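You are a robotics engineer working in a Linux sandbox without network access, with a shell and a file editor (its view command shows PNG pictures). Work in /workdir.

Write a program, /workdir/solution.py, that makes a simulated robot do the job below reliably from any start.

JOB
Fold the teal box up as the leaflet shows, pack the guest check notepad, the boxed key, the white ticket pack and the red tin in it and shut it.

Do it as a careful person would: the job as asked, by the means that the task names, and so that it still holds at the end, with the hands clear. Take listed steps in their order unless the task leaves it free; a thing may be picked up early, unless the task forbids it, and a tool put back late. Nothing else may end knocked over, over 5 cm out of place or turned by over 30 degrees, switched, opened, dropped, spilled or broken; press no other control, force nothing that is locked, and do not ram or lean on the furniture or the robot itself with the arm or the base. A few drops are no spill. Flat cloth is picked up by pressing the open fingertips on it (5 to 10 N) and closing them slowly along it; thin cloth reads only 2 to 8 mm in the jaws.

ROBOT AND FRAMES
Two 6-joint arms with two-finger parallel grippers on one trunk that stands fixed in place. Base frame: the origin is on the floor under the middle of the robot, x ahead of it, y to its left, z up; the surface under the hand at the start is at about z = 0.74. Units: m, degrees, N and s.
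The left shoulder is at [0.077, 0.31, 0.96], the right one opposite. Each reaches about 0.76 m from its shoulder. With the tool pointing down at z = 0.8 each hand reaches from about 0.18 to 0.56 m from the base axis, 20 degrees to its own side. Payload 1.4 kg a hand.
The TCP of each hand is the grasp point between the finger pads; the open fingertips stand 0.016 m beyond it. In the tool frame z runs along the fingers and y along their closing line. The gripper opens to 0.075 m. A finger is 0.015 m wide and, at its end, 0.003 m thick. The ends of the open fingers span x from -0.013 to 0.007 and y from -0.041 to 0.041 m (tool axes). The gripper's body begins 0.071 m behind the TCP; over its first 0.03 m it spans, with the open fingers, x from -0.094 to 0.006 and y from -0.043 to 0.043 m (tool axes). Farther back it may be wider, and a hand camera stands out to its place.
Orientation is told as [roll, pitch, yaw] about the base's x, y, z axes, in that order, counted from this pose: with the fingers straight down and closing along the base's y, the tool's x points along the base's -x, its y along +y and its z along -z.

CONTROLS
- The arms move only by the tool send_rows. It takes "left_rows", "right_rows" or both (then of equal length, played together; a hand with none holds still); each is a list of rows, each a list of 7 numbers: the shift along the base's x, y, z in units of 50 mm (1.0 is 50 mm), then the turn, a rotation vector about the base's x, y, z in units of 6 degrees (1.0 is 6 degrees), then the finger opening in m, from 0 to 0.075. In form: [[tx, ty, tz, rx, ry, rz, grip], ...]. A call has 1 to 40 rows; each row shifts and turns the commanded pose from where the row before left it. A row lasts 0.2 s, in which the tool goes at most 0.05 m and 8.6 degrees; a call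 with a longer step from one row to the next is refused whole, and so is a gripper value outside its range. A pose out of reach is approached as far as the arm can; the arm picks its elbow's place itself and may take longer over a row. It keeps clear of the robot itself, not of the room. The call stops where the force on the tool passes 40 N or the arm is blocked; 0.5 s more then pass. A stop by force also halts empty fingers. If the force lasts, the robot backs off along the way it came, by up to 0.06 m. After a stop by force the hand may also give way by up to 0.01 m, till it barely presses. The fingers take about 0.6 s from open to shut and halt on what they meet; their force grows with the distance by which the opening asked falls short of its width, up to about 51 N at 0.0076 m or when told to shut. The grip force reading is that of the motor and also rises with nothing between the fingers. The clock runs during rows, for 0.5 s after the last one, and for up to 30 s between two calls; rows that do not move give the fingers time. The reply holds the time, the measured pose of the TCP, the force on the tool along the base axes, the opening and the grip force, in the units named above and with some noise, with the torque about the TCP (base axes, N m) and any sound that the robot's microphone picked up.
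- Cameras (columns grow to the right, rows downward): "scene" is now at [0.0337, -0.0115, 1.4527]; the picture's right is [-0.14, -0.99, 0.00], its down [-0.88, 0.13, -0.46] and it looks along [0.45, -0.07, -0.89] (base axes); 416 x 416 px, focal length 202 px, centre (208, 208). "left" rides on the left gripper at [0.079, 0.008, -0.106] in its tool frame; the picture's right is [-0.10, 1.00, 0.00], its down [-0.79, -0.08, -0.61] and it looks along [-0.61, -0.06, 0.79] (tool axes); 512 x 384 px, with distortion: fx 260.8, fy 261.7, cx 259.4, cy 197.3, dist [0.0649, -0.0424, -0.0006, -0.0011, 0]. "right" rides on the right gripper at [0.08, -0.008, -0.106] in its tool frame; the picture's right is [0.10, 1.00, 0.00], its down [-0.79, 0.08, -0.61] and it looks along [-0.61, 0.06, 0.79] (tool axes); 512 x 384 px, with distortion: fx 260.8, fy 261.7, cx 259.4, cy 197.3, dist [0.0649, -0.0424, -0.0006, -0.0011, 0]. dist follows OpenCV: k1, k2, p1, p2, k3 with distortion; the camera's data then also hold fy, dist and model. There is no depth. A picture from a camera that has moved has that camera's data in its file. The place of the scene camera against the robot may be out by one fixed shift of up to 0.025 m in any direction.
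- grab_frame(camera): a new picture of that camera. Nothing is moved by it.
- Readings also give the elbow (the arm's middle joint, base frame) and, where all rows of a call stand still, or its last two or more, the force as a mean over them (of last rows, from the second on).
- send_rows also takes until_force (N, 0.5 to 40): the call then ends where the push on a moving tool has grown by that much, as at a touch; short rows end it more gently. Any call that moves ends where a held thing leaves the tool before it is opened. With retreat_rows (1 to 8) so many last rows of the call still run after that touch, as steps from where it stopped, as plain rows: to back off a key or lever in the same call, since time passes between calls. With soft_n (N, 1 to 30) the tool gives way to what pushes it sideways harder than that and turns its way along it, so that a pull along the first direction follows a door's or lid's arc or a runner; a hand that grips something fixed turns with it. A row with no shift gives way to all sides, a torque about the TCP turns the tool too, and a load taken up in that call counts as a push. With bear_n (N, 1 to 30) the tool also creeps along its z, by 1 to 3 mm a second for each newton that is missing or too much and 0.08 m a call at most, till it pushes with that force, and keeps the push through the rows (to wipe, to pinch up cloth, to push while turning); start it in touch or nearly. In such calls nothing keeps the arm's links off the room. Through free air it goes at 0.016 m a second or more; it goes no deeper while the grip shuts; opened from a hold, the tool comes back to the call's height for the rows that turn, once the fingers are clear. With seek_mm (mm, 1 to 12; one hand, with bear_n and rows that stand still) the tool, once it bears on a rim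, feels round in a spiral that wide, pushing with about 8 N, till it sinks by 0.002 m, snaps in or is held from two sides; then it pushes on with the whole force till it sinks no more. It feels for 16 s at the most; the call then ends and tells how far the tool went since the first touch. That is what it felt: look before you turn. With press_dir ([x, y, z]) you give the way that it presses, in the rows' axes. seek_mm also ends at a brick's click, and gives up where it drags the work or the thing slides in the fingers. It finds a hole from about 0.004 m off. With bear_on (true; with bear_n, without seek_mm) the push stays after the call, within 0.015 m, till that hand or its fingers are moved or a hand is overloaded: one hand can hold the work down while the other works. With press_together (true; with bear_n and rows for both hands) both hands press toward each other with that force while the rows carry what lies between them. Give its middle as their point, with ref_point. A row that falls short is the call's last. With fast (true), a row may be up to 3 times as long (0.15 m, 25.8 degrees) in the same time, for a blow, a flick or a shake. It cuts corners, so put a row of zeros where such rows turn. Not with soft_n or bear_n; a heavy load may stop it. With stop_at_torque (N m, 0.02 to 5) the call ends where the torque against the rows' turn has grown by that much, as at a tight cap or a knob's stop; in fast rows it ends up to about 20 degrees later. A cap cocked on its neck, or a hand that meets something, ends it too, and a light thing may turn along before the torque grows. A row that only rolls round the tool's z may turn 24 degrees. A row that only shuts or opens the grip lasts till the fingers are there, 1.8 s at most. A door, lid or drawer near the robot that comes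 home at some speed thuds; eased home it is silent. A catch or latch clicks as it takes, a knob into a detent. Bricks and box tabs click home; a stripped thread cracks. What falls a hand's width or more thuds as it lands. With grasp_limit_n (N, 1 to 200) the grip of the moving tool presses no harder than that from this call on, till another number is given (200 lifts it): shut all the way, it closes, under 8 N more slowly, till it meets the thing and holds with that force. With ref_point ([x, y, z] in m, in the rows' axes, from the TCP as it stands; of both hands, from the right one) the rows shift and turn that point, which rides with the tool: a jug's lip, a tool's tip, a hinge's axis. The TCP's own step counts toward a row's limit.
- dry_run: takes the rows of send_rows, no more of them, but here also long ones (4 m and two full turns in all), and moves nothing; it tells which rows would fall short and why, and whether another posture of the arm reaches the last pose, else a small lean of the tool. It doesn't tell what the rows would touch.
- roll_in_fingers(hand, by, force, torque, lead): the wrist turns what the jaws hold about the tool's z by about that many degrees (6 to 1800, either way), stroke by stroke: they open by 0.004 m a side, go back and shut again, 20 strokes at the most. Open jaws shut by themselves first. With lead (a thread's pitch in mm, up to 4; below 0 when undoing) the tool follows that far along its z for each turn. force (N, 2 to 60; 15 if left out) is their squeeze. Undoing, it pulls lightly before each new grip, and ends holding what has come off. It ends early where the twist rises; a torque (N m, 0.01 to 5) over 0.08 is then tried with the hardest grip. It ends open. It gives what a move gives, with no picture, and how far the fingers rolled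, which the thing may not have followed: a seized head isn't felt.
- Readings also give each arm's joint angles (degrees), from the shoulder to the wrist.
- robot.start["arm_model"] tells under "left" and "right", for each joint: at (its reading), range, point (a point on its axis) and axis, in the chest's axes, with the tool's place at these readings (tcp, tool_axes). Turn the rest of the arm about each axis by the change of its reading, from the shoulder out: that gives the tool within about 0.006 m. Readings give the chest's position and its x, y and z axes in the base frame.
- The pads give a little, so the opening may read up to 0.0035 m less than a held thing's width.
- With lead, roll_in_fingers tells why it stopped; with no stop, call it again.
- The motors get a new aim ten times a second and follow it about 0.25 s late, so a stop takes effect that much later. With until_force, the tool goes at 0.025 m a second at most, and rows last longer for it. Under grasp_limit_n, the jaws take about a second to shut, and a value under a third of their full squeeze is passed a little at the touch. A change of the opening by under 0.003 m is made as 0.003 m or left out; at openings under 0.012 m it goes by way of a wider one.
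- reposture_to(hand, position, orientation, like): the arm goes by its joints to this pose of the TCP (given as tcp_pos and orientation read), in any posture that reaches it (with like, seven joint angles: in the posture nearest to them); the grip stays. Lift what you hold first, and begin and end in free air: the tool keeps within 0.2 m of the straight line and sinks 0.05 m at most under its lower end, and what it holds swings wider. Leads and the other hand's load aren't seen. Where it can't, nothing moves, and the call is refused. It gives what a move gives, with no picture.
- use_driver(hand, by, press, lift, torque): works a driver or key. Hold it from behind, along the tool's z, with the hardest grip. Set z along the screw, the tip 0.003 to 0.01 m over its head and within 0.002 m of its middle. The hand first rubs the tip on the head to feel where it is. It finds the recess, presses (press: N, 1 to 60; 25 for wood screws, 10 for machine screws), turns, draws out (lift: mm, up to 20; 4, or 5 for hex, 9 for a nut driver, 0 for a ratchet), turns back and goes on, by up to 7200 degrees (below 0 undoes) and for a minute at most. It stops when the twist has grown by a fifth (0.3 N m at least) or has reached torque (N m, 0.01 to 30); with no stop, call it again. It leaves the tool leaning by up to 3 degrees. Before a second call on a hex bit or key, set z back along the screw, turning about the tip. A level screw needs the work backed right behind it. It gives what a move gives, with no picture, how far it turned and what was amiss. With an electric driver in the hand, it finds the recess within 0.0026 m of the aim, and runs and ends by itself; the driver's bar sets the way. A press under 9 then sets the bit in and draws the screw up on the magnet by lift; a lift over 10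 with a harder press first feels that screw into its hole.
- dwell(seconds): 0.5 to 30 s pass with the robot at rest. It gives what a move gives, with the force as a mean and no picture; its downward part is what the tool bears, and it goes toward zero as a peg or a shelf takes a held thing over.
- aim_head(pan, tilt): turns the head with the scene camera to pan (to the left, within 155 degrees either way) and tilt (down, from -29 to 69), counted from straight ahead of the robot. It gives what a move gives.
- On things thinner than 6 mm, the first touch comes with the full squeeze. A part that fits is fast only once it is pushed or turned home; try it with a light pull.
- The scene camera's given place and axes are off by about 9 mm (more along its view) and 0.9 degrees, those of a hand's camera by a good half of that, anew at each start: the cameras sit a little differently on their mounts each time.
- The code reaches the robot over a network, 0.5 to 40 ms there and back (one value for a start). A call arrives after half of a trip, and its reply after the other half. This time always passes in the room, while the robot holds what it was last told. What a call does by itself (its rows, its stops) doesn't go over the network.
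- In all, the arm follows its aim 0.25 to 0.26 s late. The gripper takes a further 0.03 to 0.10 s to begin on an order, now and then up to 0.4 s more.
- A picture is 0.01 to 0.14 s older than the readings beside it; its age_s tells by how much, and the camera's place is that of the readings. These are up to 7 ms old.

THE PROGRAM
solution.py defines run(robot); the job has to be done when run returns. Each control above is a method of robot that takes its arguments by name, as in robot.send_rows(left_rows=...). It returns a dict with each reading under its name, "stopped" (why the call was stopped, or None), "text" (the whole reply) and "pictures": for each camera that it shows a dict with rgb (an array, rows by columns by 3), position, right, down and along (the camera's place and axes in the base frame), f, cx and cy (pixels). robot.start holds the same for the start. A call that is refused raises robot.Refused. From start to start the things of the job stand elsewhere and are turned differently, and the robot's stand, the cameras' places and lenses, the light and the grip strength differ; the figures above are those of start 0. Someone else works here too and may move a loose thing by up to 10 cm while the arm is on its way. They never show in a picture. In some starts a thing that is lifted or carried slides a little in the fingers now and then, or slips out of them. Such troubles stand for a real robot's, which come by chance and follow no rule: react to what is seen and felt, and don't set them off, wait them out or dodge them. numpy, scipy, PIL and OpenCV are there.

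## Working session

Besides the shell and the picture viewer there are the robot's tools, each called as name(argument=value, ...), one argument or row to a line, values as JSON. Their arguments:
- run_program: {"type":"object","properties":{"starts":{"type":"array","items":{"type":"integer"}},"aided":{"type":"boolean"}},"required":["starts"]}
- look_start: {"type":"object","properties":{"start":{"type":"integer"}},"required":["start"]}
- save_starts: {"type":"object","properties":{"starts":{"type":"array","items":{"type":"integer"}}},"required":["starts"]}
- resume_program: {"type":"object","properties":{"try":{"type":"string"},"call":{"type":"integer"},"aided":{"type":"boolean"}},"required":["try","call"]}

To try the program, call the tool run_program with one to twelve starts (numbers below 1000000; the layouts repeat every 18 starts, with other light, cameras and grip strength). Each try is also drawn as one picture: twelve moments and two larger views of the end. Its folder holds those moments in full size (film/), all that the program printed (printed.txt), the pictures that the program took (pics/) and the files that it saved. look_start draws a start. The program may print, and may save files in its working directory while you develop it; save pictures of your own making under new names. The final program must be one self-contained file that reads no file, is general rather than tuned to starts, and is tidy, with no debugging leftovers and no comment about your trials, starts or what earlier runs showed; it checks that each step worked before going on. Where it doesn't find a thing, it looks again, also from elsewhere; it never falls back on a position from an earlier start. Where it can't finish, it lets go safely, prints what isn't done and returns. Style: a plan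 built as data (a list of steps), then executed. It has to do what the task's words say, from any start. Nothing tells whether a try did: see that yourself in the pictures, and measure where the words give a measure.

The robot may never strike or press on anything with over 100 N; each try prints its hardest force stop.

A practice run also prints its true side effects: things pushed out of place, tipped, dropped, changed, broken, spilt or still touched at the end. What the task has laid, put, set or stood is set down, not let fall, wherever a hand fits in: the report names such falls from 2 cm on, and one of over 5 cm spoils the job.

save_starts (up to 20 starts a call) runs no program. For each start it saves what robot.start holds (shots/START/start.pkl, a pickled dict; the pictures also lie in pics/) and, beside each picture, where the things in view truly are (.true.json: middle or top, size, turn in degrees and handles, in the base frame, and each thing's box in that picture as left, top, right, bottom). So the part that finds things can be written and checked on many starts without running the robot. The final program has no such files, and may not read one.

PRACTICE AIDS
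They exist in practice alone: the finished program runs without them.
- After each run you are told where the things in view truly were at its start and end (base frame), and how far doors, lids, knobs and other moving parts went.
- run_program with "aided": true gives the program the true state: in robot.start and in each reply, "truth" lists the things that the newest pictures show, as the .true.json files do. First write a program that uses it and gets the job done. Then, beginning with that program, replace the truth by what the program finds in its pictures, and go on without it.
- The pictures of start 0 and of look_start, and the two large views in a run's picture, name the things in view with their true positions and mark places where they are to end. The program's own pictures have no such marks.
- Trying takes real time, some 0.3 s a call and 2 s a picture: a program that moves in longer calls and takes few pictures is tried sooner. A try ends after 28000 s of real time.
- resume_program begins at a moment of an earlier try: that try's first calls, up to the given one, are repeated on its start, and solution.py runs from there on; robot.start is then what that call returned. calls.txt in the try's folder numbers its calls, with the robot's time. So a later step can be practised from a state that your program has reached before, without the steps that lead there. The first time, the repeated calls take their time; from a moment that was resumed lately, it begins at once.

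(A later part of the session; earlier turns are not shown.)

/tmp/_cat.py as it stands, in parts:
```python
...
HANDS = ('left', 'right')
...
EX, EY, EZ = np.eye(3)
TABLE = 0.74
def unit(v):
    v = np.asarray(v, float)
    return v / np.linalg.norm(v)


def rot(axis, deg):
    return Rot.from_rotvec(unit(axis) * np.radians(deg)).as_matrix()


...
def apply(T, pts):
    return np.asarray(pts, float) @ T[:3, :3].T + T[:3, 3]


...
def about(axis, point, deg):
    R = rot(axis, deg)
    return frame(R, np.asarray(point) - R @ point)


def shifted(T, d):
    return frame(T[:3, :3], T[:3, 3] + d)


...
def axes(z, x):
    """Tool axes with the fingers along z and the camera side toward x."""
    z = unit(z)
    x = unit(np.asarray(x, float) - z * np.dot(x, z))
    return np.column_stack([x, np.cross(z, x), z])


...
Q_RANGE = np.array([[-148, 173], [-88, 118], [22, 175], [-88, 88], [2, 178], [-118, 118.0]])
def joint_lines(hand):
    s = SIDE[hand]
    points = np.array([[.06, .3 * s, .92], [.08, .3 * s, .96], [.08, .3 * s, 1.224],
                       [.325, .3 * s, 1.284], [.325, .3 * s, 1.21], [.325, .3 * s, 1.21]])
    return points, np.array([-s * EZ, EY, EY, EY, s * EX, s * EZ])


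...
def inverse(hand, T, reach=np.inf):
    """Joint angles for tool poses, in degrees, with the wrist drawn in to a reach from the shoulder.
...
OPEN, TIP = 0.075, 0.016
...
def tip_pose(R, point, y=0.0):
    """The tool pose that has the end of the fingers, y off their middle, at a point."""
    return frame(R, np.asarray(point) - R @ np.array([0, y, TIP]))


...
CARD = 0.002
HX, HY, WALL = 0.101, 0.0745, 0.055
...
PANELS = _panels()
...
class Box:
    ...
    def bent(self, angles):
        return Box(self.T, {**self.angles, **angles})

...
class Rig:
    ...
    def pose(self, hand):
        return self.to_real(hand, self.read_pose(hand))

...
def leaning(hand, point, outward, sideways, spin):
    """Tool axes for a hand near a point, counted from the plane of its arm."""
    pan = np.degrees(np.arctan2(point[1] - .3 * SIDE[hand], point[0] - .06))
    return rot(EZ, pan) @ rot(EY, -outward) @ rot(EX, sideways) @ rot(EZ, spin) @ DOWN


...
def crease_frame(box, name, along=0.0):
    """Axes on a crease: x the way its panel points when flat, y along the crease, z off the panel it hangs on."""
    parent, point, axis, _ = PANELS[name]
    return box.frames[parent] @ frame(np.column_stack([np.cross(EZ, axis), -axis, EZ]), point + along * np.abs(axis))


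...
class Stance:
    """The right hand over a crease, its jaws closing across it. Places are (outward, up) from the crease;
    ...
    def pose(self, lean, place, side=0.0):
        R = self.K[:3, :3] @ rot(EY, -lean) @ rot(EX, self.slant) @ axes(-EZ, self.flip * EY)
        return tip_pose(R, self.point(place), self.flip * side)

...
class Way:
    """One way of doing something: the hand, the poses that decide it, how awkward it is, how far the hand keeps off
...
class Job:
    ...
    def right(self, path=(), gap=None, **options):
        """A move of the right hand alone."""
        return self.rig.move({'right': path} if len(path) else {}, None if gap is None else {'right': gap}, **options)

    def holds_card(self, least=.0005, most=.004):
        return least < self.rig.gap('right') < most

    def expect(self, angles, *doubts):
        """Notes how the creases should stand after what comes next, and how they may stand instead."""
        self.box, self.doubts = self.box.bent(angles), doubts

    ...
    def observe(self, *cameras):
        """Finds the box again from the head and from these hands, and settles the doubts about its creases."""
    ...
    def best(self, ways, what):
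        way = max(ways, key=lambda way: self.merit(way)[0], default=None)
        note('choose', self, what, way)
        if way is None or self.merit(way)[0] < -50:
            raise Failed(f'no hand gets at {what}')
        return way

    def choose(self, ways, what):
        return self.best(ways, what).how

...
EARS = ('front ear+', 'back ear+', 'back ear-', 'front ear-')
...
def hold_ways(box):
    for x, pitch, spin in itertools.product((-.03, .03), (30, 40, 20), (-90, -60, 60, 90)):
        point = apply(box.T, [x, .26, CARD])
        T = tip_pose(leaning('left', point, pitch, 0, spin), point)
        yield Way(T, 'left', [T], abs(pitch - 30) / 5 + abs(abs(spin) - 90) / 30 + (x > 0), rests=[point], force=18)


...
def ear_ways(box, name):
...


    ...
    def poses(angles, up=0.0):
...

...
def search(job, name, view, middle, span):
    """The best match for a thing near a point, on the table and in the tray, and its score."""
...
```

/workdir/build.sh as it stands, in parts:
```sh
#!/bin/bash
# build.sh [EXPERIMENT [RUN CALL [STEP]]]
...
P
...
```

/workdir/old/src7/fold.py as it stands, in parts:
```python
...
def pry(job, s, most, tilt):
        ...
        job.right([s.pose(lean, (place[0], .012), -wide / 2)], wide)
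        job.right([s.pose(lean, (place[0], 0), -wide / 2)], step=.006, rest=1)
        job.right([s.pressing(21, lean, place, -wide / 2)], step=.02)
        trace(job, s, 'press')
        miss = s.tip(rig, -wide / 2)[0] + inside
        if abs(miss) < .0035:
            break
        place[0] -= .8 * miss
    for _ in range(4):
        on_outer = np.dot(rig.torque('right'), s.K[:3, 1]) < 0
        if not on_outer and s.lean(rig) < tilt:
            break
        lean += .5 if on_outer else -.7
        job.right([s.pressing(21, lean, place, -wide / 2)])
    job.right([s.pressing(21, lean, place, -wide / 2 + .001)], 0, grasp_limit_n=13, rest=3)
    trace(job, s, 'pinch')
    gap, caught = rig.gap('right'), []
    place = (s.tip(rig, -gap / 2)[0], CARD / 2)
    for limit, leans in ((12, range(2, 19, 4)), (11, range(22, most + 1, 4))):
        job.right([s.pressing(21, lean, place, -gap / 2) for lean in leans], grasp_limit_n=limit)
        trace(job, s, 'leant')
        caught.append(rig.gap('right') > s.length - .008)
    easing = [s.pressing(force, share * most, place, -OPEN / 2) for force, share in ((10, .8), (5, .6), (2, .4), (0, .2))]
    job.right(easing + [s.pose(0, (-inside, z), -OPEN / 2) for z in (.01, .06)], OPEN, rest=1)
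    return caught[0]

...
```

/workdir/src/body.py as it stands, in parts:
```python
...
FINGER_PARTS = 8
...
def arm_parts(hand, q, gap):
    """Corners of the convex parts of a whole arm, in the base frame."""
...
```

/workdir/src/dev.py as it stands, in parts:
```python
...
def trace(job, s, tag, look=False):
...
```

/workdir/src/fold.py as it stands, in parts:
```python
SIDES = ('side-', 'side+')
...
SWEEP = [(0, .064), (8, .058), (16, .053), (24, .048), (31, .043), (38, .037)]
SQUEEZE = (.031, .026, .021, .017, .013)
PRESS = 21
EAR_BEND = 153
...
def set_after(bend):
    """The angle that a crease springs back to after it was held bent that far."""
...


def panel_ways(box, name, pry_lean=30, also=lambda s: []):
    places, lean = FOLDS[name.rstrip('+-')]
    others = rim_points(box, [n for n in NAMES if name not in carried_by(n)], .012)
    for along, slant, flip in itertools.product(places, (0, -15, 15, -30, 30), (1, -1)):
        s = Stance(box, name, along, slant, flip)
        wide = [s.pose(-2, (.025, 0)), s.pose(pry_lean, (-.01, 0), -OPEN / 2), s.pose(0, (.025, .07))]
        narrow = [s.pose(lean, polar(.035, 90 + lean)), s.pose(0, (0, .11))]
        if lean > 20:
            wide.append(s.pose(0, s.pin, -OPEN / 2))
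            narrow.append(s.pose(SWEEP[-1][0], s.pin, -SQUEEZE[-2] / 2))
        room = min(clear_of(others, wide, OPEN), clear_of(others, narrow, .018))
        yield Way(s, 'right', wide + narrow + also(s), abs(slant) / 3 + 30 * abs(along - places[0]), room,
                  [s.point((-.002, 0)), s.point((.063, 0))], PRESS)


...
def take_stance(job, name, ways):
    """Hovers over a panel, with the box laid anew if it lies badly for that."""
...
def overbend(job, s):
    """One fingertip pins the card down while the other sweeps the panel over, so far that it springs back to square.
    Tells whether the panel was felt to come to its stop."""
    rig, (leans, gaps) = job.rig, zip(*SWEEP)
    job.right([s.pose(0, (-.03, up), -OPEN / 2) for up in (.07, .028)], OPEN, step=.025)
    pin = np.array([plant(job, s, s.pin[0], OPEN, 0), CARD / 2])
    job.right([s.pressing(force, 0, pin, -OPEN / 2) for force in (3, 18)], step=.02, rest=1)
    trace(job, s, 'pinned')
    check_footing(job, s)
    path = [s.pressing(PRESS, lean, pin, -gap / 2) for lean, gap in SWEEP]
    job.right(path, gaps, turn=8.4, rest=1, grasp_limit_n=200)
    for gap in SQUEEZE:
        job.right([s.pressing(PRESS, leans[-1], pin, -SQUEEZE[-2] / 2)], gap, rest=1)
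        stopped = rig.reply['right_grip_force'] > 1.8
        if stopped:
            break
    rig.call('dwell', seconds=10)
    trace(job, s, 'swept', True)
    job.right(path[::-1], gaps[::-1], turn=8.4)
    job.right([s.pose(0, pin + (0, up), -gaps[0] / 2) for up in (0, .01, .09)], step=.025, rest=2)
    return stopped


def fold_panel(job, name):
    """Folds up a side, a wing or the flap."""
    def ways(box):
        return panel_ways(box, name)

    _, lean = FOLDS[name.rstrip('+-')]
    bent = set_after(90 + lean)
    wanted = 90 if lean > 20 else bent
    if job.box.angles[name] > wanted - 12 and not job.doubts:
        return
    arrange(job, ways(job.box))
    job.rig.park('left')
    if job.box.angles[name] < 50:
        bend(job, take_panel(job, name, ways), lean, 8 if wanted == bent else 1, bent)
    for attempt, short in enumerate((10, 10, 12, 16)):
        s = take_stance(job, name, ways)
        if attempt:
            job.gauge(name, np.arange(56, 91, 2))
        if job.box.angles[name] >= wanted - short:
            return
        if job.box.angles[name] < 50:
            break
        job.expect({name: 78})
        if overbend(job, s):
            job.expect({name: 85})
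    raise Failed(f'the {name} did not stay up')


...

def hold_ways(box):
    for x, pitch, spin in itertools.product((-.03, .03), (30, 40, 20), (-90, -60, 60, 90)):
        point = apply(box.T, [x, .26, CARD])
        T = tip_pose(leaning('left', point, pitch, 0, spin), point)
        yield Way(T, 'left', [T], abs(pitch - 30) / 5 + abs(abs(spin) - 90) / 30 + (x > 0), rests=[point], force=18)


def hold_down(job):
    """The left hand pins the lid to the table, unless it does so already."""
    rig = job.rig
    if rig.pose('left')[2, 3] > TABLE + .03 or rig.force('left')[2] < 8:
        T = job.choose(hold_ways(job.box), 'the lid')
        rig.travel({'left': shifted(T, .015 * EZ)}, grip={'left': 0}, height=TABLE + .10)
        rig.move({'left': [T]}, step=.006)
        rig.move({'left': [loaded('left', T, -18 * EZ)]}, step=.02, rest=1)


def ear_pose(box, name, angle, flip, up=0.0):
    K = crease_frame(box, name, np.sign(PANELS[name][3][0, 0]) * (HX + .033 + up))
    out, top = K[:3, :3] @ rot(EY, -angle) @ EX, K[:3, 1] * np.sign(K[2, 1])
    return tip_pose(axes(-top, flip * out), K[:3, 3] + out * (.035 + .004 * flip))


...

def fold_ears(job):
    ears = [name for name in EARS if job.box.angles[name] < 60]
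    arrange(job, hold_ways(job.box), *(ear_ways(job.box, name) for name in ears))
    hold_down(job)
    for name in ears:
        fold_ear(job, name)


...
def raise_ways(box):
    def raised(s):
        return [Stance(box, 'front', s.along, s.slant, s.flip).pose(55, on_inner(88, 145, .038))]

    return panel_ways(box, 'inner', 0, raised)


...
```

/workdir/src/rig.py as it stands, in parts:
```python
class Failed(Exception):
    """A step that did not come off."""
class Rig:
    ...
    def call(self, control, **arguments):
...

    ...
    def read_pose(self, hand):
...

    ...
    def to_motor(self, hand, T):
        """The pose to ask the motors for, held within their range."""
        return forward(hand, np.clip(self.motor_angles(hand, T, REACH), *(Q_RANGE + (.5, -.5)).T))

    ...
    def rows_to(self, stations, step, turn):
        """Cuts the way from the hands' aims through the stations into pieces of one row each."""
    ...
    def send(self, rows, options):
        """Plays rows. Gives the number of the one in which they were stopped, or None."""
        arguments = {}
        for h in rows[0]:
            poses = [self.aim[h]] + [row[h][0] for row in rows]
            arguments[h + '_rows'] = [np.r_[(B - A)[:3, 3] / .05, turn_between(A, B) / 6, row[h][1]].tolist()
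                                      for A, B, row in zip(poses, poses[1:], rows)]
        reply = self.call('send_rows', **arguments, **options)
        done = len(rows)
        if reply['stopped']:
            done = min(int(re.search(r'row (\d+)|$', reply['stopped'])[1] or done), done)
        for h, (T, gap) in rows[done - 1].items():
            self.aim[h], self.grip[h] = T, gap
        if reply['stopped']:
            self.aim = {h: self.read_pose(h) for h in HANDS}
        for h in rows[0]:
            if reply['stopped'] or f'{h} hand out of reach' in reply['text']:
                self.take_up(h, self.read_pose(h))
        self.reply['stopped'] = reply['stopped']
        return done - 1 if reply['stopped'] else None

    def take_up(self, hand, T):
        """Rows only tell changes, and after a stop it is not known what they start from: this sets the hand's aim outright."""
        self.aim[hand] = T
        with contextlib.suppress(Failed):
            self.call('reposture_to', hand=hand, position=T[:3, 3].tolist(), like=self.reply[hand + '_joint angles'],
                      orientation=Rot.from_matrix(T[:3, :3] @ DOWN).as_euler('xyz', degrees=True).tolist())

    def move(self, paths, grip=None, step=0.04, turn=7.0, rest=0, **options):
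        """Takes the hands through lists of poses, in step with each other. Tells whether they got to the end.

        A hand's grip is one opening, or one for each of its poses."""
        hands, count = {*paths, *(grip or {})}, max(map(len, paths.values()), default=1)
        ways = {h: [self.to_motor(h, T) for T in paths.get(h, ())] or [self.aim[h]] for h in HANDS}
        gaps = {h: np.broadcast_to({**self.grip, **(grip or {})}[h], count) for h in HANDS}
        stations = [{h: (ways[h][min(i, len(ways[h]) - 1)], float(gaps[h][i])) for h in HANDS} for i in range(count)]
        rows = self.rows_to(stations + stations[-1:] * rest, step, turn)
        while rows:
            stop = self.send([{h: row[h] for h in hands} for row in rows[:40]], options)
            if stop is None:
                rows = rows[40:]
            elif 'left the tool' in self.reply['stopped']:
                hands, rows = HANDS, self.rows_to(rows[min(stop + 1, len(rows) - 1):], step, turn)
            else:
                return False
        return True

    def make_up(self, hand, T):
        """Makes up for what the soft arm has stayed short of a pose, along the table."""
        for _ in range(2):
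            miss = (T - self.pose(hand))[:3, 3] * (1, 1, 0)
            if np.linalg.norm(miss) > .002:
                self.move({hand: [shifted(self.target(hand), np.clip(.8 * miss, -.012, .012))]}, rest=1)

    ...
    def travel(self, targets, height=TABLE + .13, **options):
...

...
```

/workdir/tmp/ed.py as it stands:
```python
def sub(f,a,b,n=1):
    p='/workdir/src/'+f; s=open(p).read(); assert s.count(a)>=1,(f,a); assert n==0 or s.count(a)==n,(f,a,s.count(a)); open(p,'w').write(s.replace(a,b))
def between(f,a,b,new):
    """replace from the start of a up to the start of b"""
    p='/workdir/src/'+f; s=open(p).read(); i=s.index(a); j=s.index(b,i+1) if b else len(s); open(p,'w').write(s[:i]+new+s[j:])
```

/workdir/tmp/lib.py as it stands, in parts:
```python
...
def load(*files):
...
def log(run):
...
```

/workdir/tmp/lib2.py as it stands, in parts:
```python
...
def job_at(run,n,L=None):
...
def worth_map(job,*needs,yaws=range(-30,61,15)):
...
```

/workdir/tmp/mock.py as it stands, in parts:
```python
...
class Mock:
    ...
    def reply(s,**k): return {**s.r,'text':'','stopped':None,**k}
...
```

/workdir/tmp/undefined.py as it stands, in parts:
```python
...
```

```bash
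cd /workdir; python3 - <<'E'
import sys; sys.path.insert(0,'/workdir/tmp')
from ed import *
open('/workdir/src/body.py','a').write('''

def arms_apart(left_poses, right_poses):
    """For each pose of the left hand, by about how many millimetres that arm keeps off the right one in all its poses."""
    points = np.array([np.vstack(arm_parts('left', q, 0)) for q in inverse('left', np.array(left_poses))])
    faces = [ConvexHull(part).equations for q in inverse('right', np.array(right_poses)) for part in arm_parts('right', q, 0)[FINGER_PARTS:]]
    return 1000 * np.min([(points @ E[:, :3].T + E[:, 3]).max(2).min(1) for E in faces], 0)
''')
E
cd tmp; cat > x.py <<'E'
from lib2 import *
import time
L=log('071_start33')
for n in (267,270,283,286,315,318,320):
    job=job_at('071_start33',n,L); rig=job.rig; print(n,arms_apart([rig.pose('left')],[rig.pose('right')]))
job=job_at('071_start33',267,L); ways=list(hold_ways(job.box)); t=time.time()
R=[T for n in EARS for T in job.best(ear_ways(job.box,n),n).poses[::2]]
print(arms_apart([w.poses[0] for w in ways],R).round().reshape(2,3,4), time.time()-t)
for run in ('071_start20','071_start23','071_start30','071_start25','071_start33'):
    L=log(run); out={}
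    for n,r in enumerate(L,1):
        if r['control']=='send_rows' and r['left_tcp_pos'][2]<.83 and r['right_tcp_pos'][2]<.95:
            job=job_at(run,n,L); rig=job.rig; k=[s for s in r['stack'] if s in('fold_ear','fold_front','shut')][:1]
            out.setdefault(str(k),[]).append(arms_apart([rig.pose('left')],[rig.pose('right')])[0])
    print(run,{k:round(min(v)) for k,v in out.items()})
E
python3 x.py
```

```text
267 [7.062]
270 [-5.906]
283 [10.586]
286 [-3.388]
315 [36.265]
318 [19.491]
320 [65.908]
#0  choose front ear+ right 1 cost 0.0 room 99 merit 11.8
#0  choose back ear+ right 1 cost 0.0 room 99 merit 5.0
#0  choose back ear- right -1 cost 0.0 room 99 merit 12.0
#0  choose front ear- right -1 cost 0.0 room 99 merit 12.0
[[[-14. -21.  41.  15.]
  [  1. -10.  55.  28.]
  [-36. -21.  37.   2.]]

 [[  2.  -4.  36.  15.]
  [ -1.   6.  48.  19.]
  [-12. -10.  21.  14.]]] 0.11187863349914551
071_start20 {'[]': 105, "['fold_ear']": 3, "['fold_front']": 65, "['shut']": 84}
071_start23 {'[]': 114, "['fold_ear']": 13, "['fold_front']": 92, "['shut']": 85}
071_start30 {'[]': 117, "['fold_ear']": 20, "['fold_front']": 69, "['shut']": 78}
071_start25 {'[]': 119, "['fold_ear']": 26, "['fold_front']": 70, "['shut']": 81}
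071_start33 {'[]': -5, "['fold_ear']": -6, "['fold_front']": 50, "['shut']": 82}
```

```bash
cd /workdir; grep -n "def leaning" -A8 src/*.py; python3 - <<'E'
import sys; sys.path.insert(0,'/workdir/tmp')
from ed import *
between('fold.py','def hold_ways','def hold_down','''def hold_ways(box):
    """The left hand's fingertips on the far end of the blank, clear of the right arm at the back ears."""
    stands = list(itertools.product((-.03, .03), (.26, .30), (30, 40, 20), (-90, -60, 60, 90)))
    points = apply(box.T, np.array([(x, y, CARD) for x, y, _, _ in stands]))
    poses = [tip_pose(leaning('left', point, pitch, 0, spin), point) for point, (_, _, pitch, spin) in zip(points, stands)]
    rooms = arms_apart(poses, [T for name in ('back ear-', 'back ear+') for way in ear_ways(box, name)[::2] for T in way.poses])
    for (x, _, pitch, spin), point, T, room in zip(stands, points, poses, rooms):
        yield Way(T, 'left', [T], abs(pitch - 30) / 10 + abs(abs(spin) - 90) / 30 + (x > 0) + max(35 - room, 0) / 3, rests=[point], force=18)


''')
between('fold.py','def ear_pose','def fold_ears','''def ear_pose(box, name, angle, flip):
    K = crease_frame(box.bent({PANELS[name][0]: 89}), name, np.sign(PANELS[name][3][0, 0]) * (HX + .033))
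    out, top = K[:3, :3] @ rot(EY, -angle) @ EX, K[:3, 1] * np.sign(K[2, 1])
    return tip_pose(axes(-top, flip * out), K[:3, 3] + out * (.035 + .004 * flip))


def raised(T, lean):
    """The right hand lifted off a pose, and leaning back toward its shoulder so as to reach that far."""
    axis = np.cross(unit((T[:3, 3] - joint_lines('right')[0][0]) * (1, 1, 0)), EZ)
    return shifted(about(axis, apply(T, TIP * EZ), lean) @ T, .06 * EZ)


def ear_ways(box, name):
    ways = []
    for flip, lean in itertools.product((1, -1), (0, 12)):
        poses = [ear_pose(box, name, angle, flip) for angle in (0, 45, 90, EAR_BEND)]
        ways.append(Way((flip, lean), 'right', poses + [raised(T, lean) for T in poses[::2]], lean / 8))
    return ways


def fold_ear(job, name):
    """An ear has to spring back no farther than square, or it jams on the wall that comes up against it."""
    rig, wanted = job.rig, set_after(EAR_BEND)
    flip, lean = job.choose(ear_ways(job.box, name), f'the {name}')
    start = job.box.angles[name]

    def poses(*angles):
        return [ear_pose(job.box, name, angle, flip) for angle in angles]

    rig.travel({'right': raised(*poses(start), lean)}, grip={'right': .045}, height=TABLE + .10, rest=2)
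    job.observe('right')
    job.right([raised(*poses(start), lean), *poses(start)], step=.03, rest=1)
    job.right(gap=0, grasp_limit_n=200, rest=2)
    if not job.holds_card():
        raise Failed(f'the {name} is not between the fingers')
    job.expect({name: wanted}, {name: 45}, {name: 10})
    job.right(poses(*np.linspace(start, EAR_BEND, 20)[1:]), turn=8.4, rest=1)
    rig.call('dwell', seconds=8)
    if not job.holds_card():
        raise Failed(f'the {name} slipped out of the fingers')
    job.expect({})
    trace(job, Stance(job.box, 'side' + name[-1], 0, 0, 1), name, True)
    job.right(poses(*np.linspace(EAR_BEND, wanted, 9)[1:]), turn=8.4, rest=1)
    job.right(gap=.025, rest=1)
    job.right([raised(*poses(wanted), lean)])


''')
sub('fold.py','''    def raised(s):
        return [Stance''','''    def upright(s):
        return [Stance''')
sub('fold.py',"panel_ways(box, 'inner', 0, raised)","panel_ways(box, 'inner', 0, upright)")
sub('fold.py',"SQUEEZE = (.031, .026, .021, .017, .013)","SQUEEZE = (.031, .026, .021, .017, .013, .009, .005)")
sub('fold.py',"-SQUEEZE[-2] / 2","-PINCHED / 2",2)
sub('fold.py',"PRESS = 21","PINCHED = .017\nPRESS = 21")
sub('fold.py',"stopped = rig.reply['right_grip_force'] > 1.8\n","stopped = rig.reply['right_grip_force'] > 1.8 and rig.call('dwell', seconds=1)['right_grip_force'] > 1.3\n")
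between('fold.py',"    for attempt, short in enumerate","    raise Failed(f'the {name} did not stay up')",'''    for _ in range(4):
        s = take_stance(job, name, ways)
        if job.box.angles[name] >= wanted - 10:
            return
        if job.box.angles[name] < 50:
            break
        job.expect({name: 76})
        if overbend(job, s):
            job.expect({name: wanted}, {name: 64})
''')
sub('fold.py',"wanted = 90 if lean > 20 else bent","wanted = bent if name == 'flap' else 87 if name in SIDES else 92")
sub('fold.py',"job.box.angles[name] > wanted - 12 and","job.box.angles[name] >= wanted - 10 and")
between('rig.py',"        done = len(rows)\n","    def take_up",'''        short = [h for h in rows[0] if f'{h} hand out of reach' in reply['text']]
        cause = reply['stopped'] or (reply['text'].partition('out of reach')[2] if short else '')
        done = min(int(re.search(r'row (\\d+)|$', cause)[1] or len(rows)), len(rows))
        for h, (T, gap) in rows[done - 1].items():
            self.aim[h], self.grip[h] = T, gap
        if reply['stopped']:
            self.aim = {h: self.read_pose(h) for h in HANDS}
        for h in rows[0] if reply['stopped'] else short:
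            self.take_up(h, self.read_pose(h))
        self.reply['stopped'] = reply['stopped']
        return done

''')
sub('rig.py','"""Plays rows. Gives the number of the one in which they were stopped, or None."""','"""Plays rows. Gives how many of them were begun."""')
between('rig.py',"        while rows:\n","    def make_up",'''        while rows:
            done = self.send([{h: row[h] for h in hands} for row in rows[:40]], options)
            stopped = self.reply['stopped']
            if stopped and 'left the tool' not in stopped:
                return False
            if stopped:
                hands, done = HANDS, min(done, len(rows) - 1)
            rows = rows[done:] and self.rows_to(rows[done:], step, turn)
        return True

''')
sub('rig.py',"(Q_RANGE + (.5, -.5))","(Q_RANGE + (1, -1))")
E
sed -n '/def send/,/def take_up/p' src/rig.py; cat src/dev.py | grep -n "def told" -A5
```

```text
src/calib.py:9:def leaning(hand, point, outward, sideways, spin):
src/calib.py-10-    """Tool axes for a hand near a point, counted from the plane of its arm."""
src/calib.py-11-    pan = np.degrees(np.arctan2(point[1] - .3 * SIDE[hand], point[0] - .06))
src/calib.py-12-    return rot(EZ, pan) @ rot(EY, -outward) @ rot(EX, sideways) @ rot(EZ, spin) @ DOWN
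src/calib.py-13-
src/calib.py-14-
src/calib.py-15-def survey_pose(rig, hand, box, lean, lens):
src/calib.py-16-    """A pose with that lean from which the hand's camera sees much of the box's outline, widely spread."""
src/calib.py-17-    rim = apply(box.T, RIM_POINT[~RIM_CREASE])
    def send(self, rows, options):
        """Plays rows. Gives how many of them were begun."""
        arguments = {}
        for h in rows[0]:
            poses = [self.aim[h]] + [row[h][0] for row in rows]
            arguments[h + '_rows'] = [np.r_[(B - A)[:3, 3] / .05, turn_between(A, B) / 6, row[h][1]].tolist()
                                      for A, B, row in zip(poses, poses[1:], rows)]
        reply = self.call('send_rows', **arguments, **options)
        short = [h for h in rows[0] if f'{h} hand out of reach' in reply['text']]
        cause = reply['stopped'] or (reply['text'].partition('out of reach')[2] if short else '')
        done = min(int(re.search(r'row (\d+)|$', cause)[1] or len(rows)), len(rows))
        for h, (T, gap) in rows[done - 1].items():
            self.aim[h], self.grip[h] = T, gap
        if reply['stopped']:
            self.aim = {h: self.read_pose(h) for h in HANDS}
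        for h in rows[0] if reply['stopped'] else short:
            self.take_up(h, self.read_pose(h))
        self.reply['stopped'] = reply['stopped']
        return done

    def take_up(self, hand, T):
86:def told(job, way):
87-    how = way.how.how if isinstance(way.how, Way) else way.how[0] if isinstance(way.how, tuple) else way.how
88-    text = f'{how.name} along {how.along:.3f} slant {how.slant} flip {how.flip}' if isinstance(how, Stance) else how if np.isscalar(how) else ''
89-    return f'{way.hand} {text} cost {way.cost:.1f} room {min(way.room, 99):.0f}'
90-
91-
```

```bash
cd /workdir; python3 - <<'E'
import sys,glob,os,pickle; sys.path.insert(0,'tmp')
import subprocess
fs=subprocess.run("grep -l 'out of reach' runs/*/dev.txt",shell=True,capture_output=True,text=True).stdout.split()
for f in fs:
    p=f.replace('dev.txt','log.pkl')
    if not os.path.exists(p): continue
    try: L=pickle.load(open(p,'rb'))
    except Exception as e: continue
    for i,r in enumerate(L):
        if r.get('control')=='send_rows' and 'out of reach' in r['text'] and 'clock' in L[i-1]:
            n=len(r['args'].get('right_rows') or r['args'].get('left_rows')); print(f[5:16],i+1,n,round(r['clock']-L[i-1]['clock'],1),[l[50:130] for l in r['text'].split('\n') if 'out of reach' in l])
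E
df -h . | tail -1
```

```text
060_start1/ 160 2 0.7 ["rm can: row 1 (row 1: the arm would meet the robot's body; short by 0.011 m and "]
060_start1/ 161 10 0.7 ["rm can: row 1 (row 1: the arm would meet the robot's body; short by 0.005 m and "]
060_start1/ 169 2 0.7 ["rm can: row 1 (row 1: the arm would meet the robot's body; short by 0.018 m and "]
060_start1/ 170 11 0.7 ["rm can: row 1 (row 1: the arm would meet the robot's body; short by 0.007 m and "]
060_start1/ 178 2 0.7 ["rm can: row 1 (row 1: the arm would meet the robot's body; short by 0.012 m and "]
060_start1/ 179 10 0.7 ["rm can: row 1 (row 1: the arm would meet the robot's body; short by 0.006 m and "]
060_start1/ 187 2 0.7 ["rm can: row 1 (row 1: the arm would meet the robot's body; short by 0.015 m and "]
060_start1/ 188 11 0.8 ["rm can: row 1 (row 1: the arm would meet the robot's body; short by 0.006 m and "]
060_start1/ 224 3 0.9 ["arm can: row 2 (row 2: the arm would meet the robot's body; short by 0.016 m and"]
060_start1/ 227 3 0.7 ["arm can: row 1 (row 1: the arm would meet the robot's body; short by 0.006 m and"]
060_start1/ 228 2 0.8 ["arm can: row 1 (row 1: the arm would meet the robot's body; short by 0.024 m and"]
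060_start1/ 229 2 0.7 ["arm can: row 1 (row 1: the arm would meet the robot's body; short by 0.023 m and"]
060_start1/ 230 2 0.7 ["arm can: row 1 (row 1: the arm would meet the robot's body; short by 0.025 m and"]
060_start1/ 231 2 0.7 ["arm can: row 1 (row 1: the arm would meet the robot's body; short by 0.026 m and"]
060_start1/ 232 5 3.2 ["arm can: row 1 (row 1: the arm would meet the robot's body; short by 0.026 m and"]
060_start1/ 241 3 0.7 ["arm can: row 1 (row 1: the arm would meet the robot's body; short by 0.008 m and"]
060_start1/ 242 2 0.7 ["arm can: row 1 (row 1: the arm would meet the robot's body; short by 0.025 m and"]
060_start1/ 243 2 0.7 ["arm can: row 1 (row 1: the arm would meet the robot's body; short by 0.024 m and"]
060_start1/ 244 2 0.7 ["arm can: row 1 (row 1: the arm would meet the robot's body; short by 0.024 m and"]
060_start1/ 245 2 0.7 ["arm can: row 1 (row 1: the arm would meet the robot's body; short by 0.023 m and"]
060_start1/ 246 5 1.7 ["arm can: row 1 (row 1: the arm would meet the robot's body; short by 0.021 m and"]
060_start1/ 247 6 1.0 ["arm can: row 2 (row 2: the arm would meet the robot's body; short by 0.017 m and"]
060_start1/ 254 4 0.9 ["arm can: row 2 (row 2: the arm would meet the robot's body; short by 0.006 m and"]
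060_start1/ 265 4 1.1 ["arm can: row 3 (row 3: the arm would meet the robot's body; short by 0.006 m and"]
060_start1/ 277 3 0.9 ["arm can: row 2 (row 2: the arm would meet the robot's body; short by 0.015 m and"]
060_start1/ 278 5 1.5 ["arm can: row 1 (row 1: the arm would meet the robot's body; short by 0.025 m and"]
060_start1/ 279 6 0.7 ["arm can: row 1 (row 1: the arm would meet the robot's body; short by 0.003 m and"]
060_start3/ 352 22 5.5 ["rm can: row 22 (row 22: the arm would meet the robot's body; short by 0.006 m an"]
060_start3/ 353 4 0.7 ["rm can: row 1 (row 1: the arm would meet the robot's body; short by 0.006 m and "]
060_start3/ 354 7 0.7 ["rm can: row 1 (row 1: the arm would meet the robot's body; short by 0.017 m and "]
060_start3/ 382 5 1.6 ["arm can: row 3 (row 3: the arm would meet the robot's body; short by 0.009 m and"]
060_start3/ 391 24 6.3 ["rm can: row 24 (row 24: the arm would meet the robot's body; short by 0.004 m an"]
060_start3/ 392 4 0.7 ["rm can: row 1 (row 1: the arm would meet the robot's body; short by 0.006 m and "]
060_start3/ 393 7 0.7 ["rm can: row 1 (row 1: the arm would meet the robot's body; short by 0.018 m and "]
060_start3/ 397 5 1.8 ["arm can: row 4 (row 4: the arm would meet the robot's body; short by 0.019 m and"]
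060_start3/ 436 6 0.7 ["rm can: row 1 (row 1: the arm would meet the robot's body; short by 0.014 m and "]
060_start5/ 160 6 1.6 ["rm can: row 5 (row 5: the arm would meet the robot's body; short by 0.01 m and 2"]
060_start5/ 209 32 2.8 ["rm can: row 1 (row 1: the arm would meet the robot's body; short by 0.045 m and "]
060_start5/ 220 32 1.6 ["rm can: row 1 (row 1: the arm would meet the robot's body; short by 0.044 m and "]
060_start5/ 231 32 1.5 ["rm can: row 1 (row 1: the arm would meet the robot's body; short by 0.044 m and "]
060_start5/ 242 32 1.5 ["rm can: row 1 (row 1: the arm would meet the robot's body; short by 0.044 m and "]
060_start5/ 253 32 1.3 ["rm can: row 1 (row 1: the arm would meet the robot's body; short by 0.044 m and "]
060_start5/ 386 5 0.8 ["rm can: row 1 (row 1: the arm would meet the robot's body; short by 0.015 m and "]
060_start5/ 387 32 0.8 ["rm can: row 1 (row 1: the arm would meet the robot's body; short by 0.044 m and "]
060_start5/ 389 32 2.1 ["rm can: row 1 (row 1: the arm would meet the robot's body; short by 0.042 m and "]
060_start5/ 400 32 1.6 ["rm can: row 1 (row 1: the arm would meet the robot's body; short by 0.044 m and "]
060_start5/ 411 32 1.5 ["rm can: row 1 (row 1: the arm would meet the robot's body; short by 0.04 m and 0"]
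060_start5/ 422 32 1.5 ["rm can: row 1 (row 1: the arm would meet the robot's body; short by 0.044 m and "]
060_start5/ 433 32 1.6 ["rm can: row 1 (row 1: the arm would meet the robot's body; short by 0.043 m and "]
060_start8/ 327 2 0.9 ["arm can: row 2 (row 2: the arm would meet the robot's body; short by 0.005 m and"]
060_start8/ 328 5 1.2 ["arm can: row 1 (row 1: the arm would meet the robot's body; short by 0.018 m and"]
060_start8/ 329 6 0.8 ["arm can: row 1 (row 1: the arm would meet the robot's body; short by 0.005 m and"]
068_start23 230 5 1.6 ['arm can: row 5 (row 5: joint 4 at its end (1 is at the shoulder); short by 0.006']
071_start33 645 36 6.1 ['arm can: row 27 (row 27: joint 4 at its end (1 is at the shoulder); short by 0.0']
/dev/vda        252G  7.2G   74G   9% /
```

```bash
cd /workdir
./build.sh ""; python3 tmp/undefined.py; cd tmp; cat > x.py <<'E'
from lib2 import *
import time
job=job_at('071_start27',233); t=time.time(); hw=list(hold_ways(job.box)); print(time.time()-t)
worth_map(job,hw,*[ear_ways(job.box,n) for n in EARS],yaws=range(-30,46,15))
job=job_at('071_start33',241); hw=list(hold_ways(job.box)); w=job.best(hw,'x'); print(w.poses.round(2), np.array([w.cost for w in hw]).round().reshape(4,12))
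E
python3 x.py
```

```text
undefined set()
unused ['run', 'run'] twice {'run'}
0.2976081371307373
     yaw -30                 | yaw -15                 | yaw 0                   | yaw 15                  | yaw 30                  | yaw 45                 
0.56  .  .  .  .  .  .  .  . |  .  .  .  .  .  .  .  . |  .  .  .  .  .  .  .  . |  .  .  .  .  .  .  .  . |  .  .  .  .  .  .  .  . |  .  .  .  .  .  .  .  .
0.54  .  .  .  .  .  .  .  . |  .  .  .  .  .  .  .  . |  .  .  .  .  .  .  .  . |  .  .  .  .  .  .  .  . |  .  .  .  .  .  .  .  . |  .  .  .  .  .  .  .  .
0.52  .  .  .  .  .  .  .  . |  .  .  .  .  .  .  .  . |  .  .  .  .  .  .  .  . |  .  .  .  .  .  .  .  . |  .  .  .  .  .  .  .  . |  .  .  .  .  .  .  .  .
0.50  .  .  .  .  .  .  .  . |  .  .  .  .  .  .  .  . |  .  .  .  .  .  .  .  . |  .  .  .  .  .  .  .  . |  .  .  .  .  .  .  .  . |  .  .  .  .  .  .  .  .
0.48  .  .  .  .  .  .  .  . |  .  .  .  .  .  .  .  . |  .  .  .  .  .  .  .  . |  .  .  .  .  .  .  .  . |  .  .  .  .  .  .  .  . |  .  .  .  .  .  .  .  .
0.46  .  .  .  .  .  .  .  . |  .  . -3 -1 -4  .  .  . |  .  .  .  5  7  4  .  . |  .  .  .  . -4 -1 -4  . |  .  .  .  .  .  .  .  . |  .  .  .  .  .  .  .  .
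0.44  .  .  3 -1 -5  .  .  . |  .  .  6  8  8  2 -4  . |  .  .  3  9 10  9  7 -5 |  .  .  . -4  1  7  2  2 |  .  .  .  .  .  .  .  . |  .  .  .  .  .  .  .  .
0.42  .  .  7  3 -1  .  .  . |  .  2 11 11 10  5 -1  . |  . -4  5 11 11 11 10  5 |  .  .  . -1  4  9  2  2 |  .  .  .  .  .  .  .  . |  .  .  .  .  .  .  .  .
0.40  .  .  .  .  .  .  .  . |  .  9 11 11 11  6  1  . |  .  0  7 11 11 11  3  3 |  .  .  .  0  5  7 -1 -1 |  .  .  .  .  .  .  .  . |  .  .  .  .  .  .  .  .
0.38  .  .  .  .  .  .  .  . |  .  .  0  0  0  .  .  . |  .  1  6 10 10  9  2  2 |  .  .  .  .  .  .  .  . |  .  .  .  .  .  .  .  . |  .  .  .  .  .  .  .  .
0.36  .  .  .  .  .  .  .  . |  .  .  .  .  .  .  .  . |  .  0  5 10 10  9  2  2 |  .  .  .  .  .  .  .  . |  .  .  .  .  .  .  .  . |  .  .  .  .  .  .  .  .
0.34  .  .  .  .  .  .  .  . |  .  .  .  .  .  .  .  . |  .  .  .  .  .  .  .  . |  .  .  .  .  .  .  .  . |  .  .  .  .  .  .  .  . |  .  .  .  .  .  .  .  .
0.32  .  .  .  .  .  .  .  . |  .  .  .  .  .  .  .  . |  .  .  .  .  .  .  .  . |  .  .  .  .  .  .  .  . |  .  .  .  .  .  .  .  . |  .  .  .  .  .  .  .  .
0.30  .  .  .  .  .  .  .  . |  .  .  .  .  .  .  .  . |  .  .  .  .  .  .  .  . |  .  .  .  .  .  .  .  . |  .  .  .  .  .  .  .  . |  .  .  .  .  .  .  .  .
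0.28  .  .  .  .  .  .  .  . |  .  .  .  .  .  .  .  . |  .  .  .  .  .  .  .  . |  .  .  .  .  .  .  .  . |  .  .  .  .  .  .  .  . |  .  .  .  .  .  .  .  .
#0  choose x left  cost 1.8 room 99 merit 10.2
[[[-0.52 -0.74  0.43  0.38]
  [-0.86  0.45 -0.26  0.11]
  [-0.   -0.5  -0.87  0.76]
  [ 0.    0.    0.    1.  ]]] [[16. 21.  1.  7.  8. 12.  2.  3. 21. 21.  6. 14.]
 [ 6. 12.  1.  1.  1.  2.  2.  1. 17. 21.  2.  3.]
 [19. 19.  3. 12. 14. 19.  3.  8. 19. 22.  9. 13.]
 [11.  9.  2.  2.  5. 10.  3.  2. 12. 14.  3.  6.]]
```

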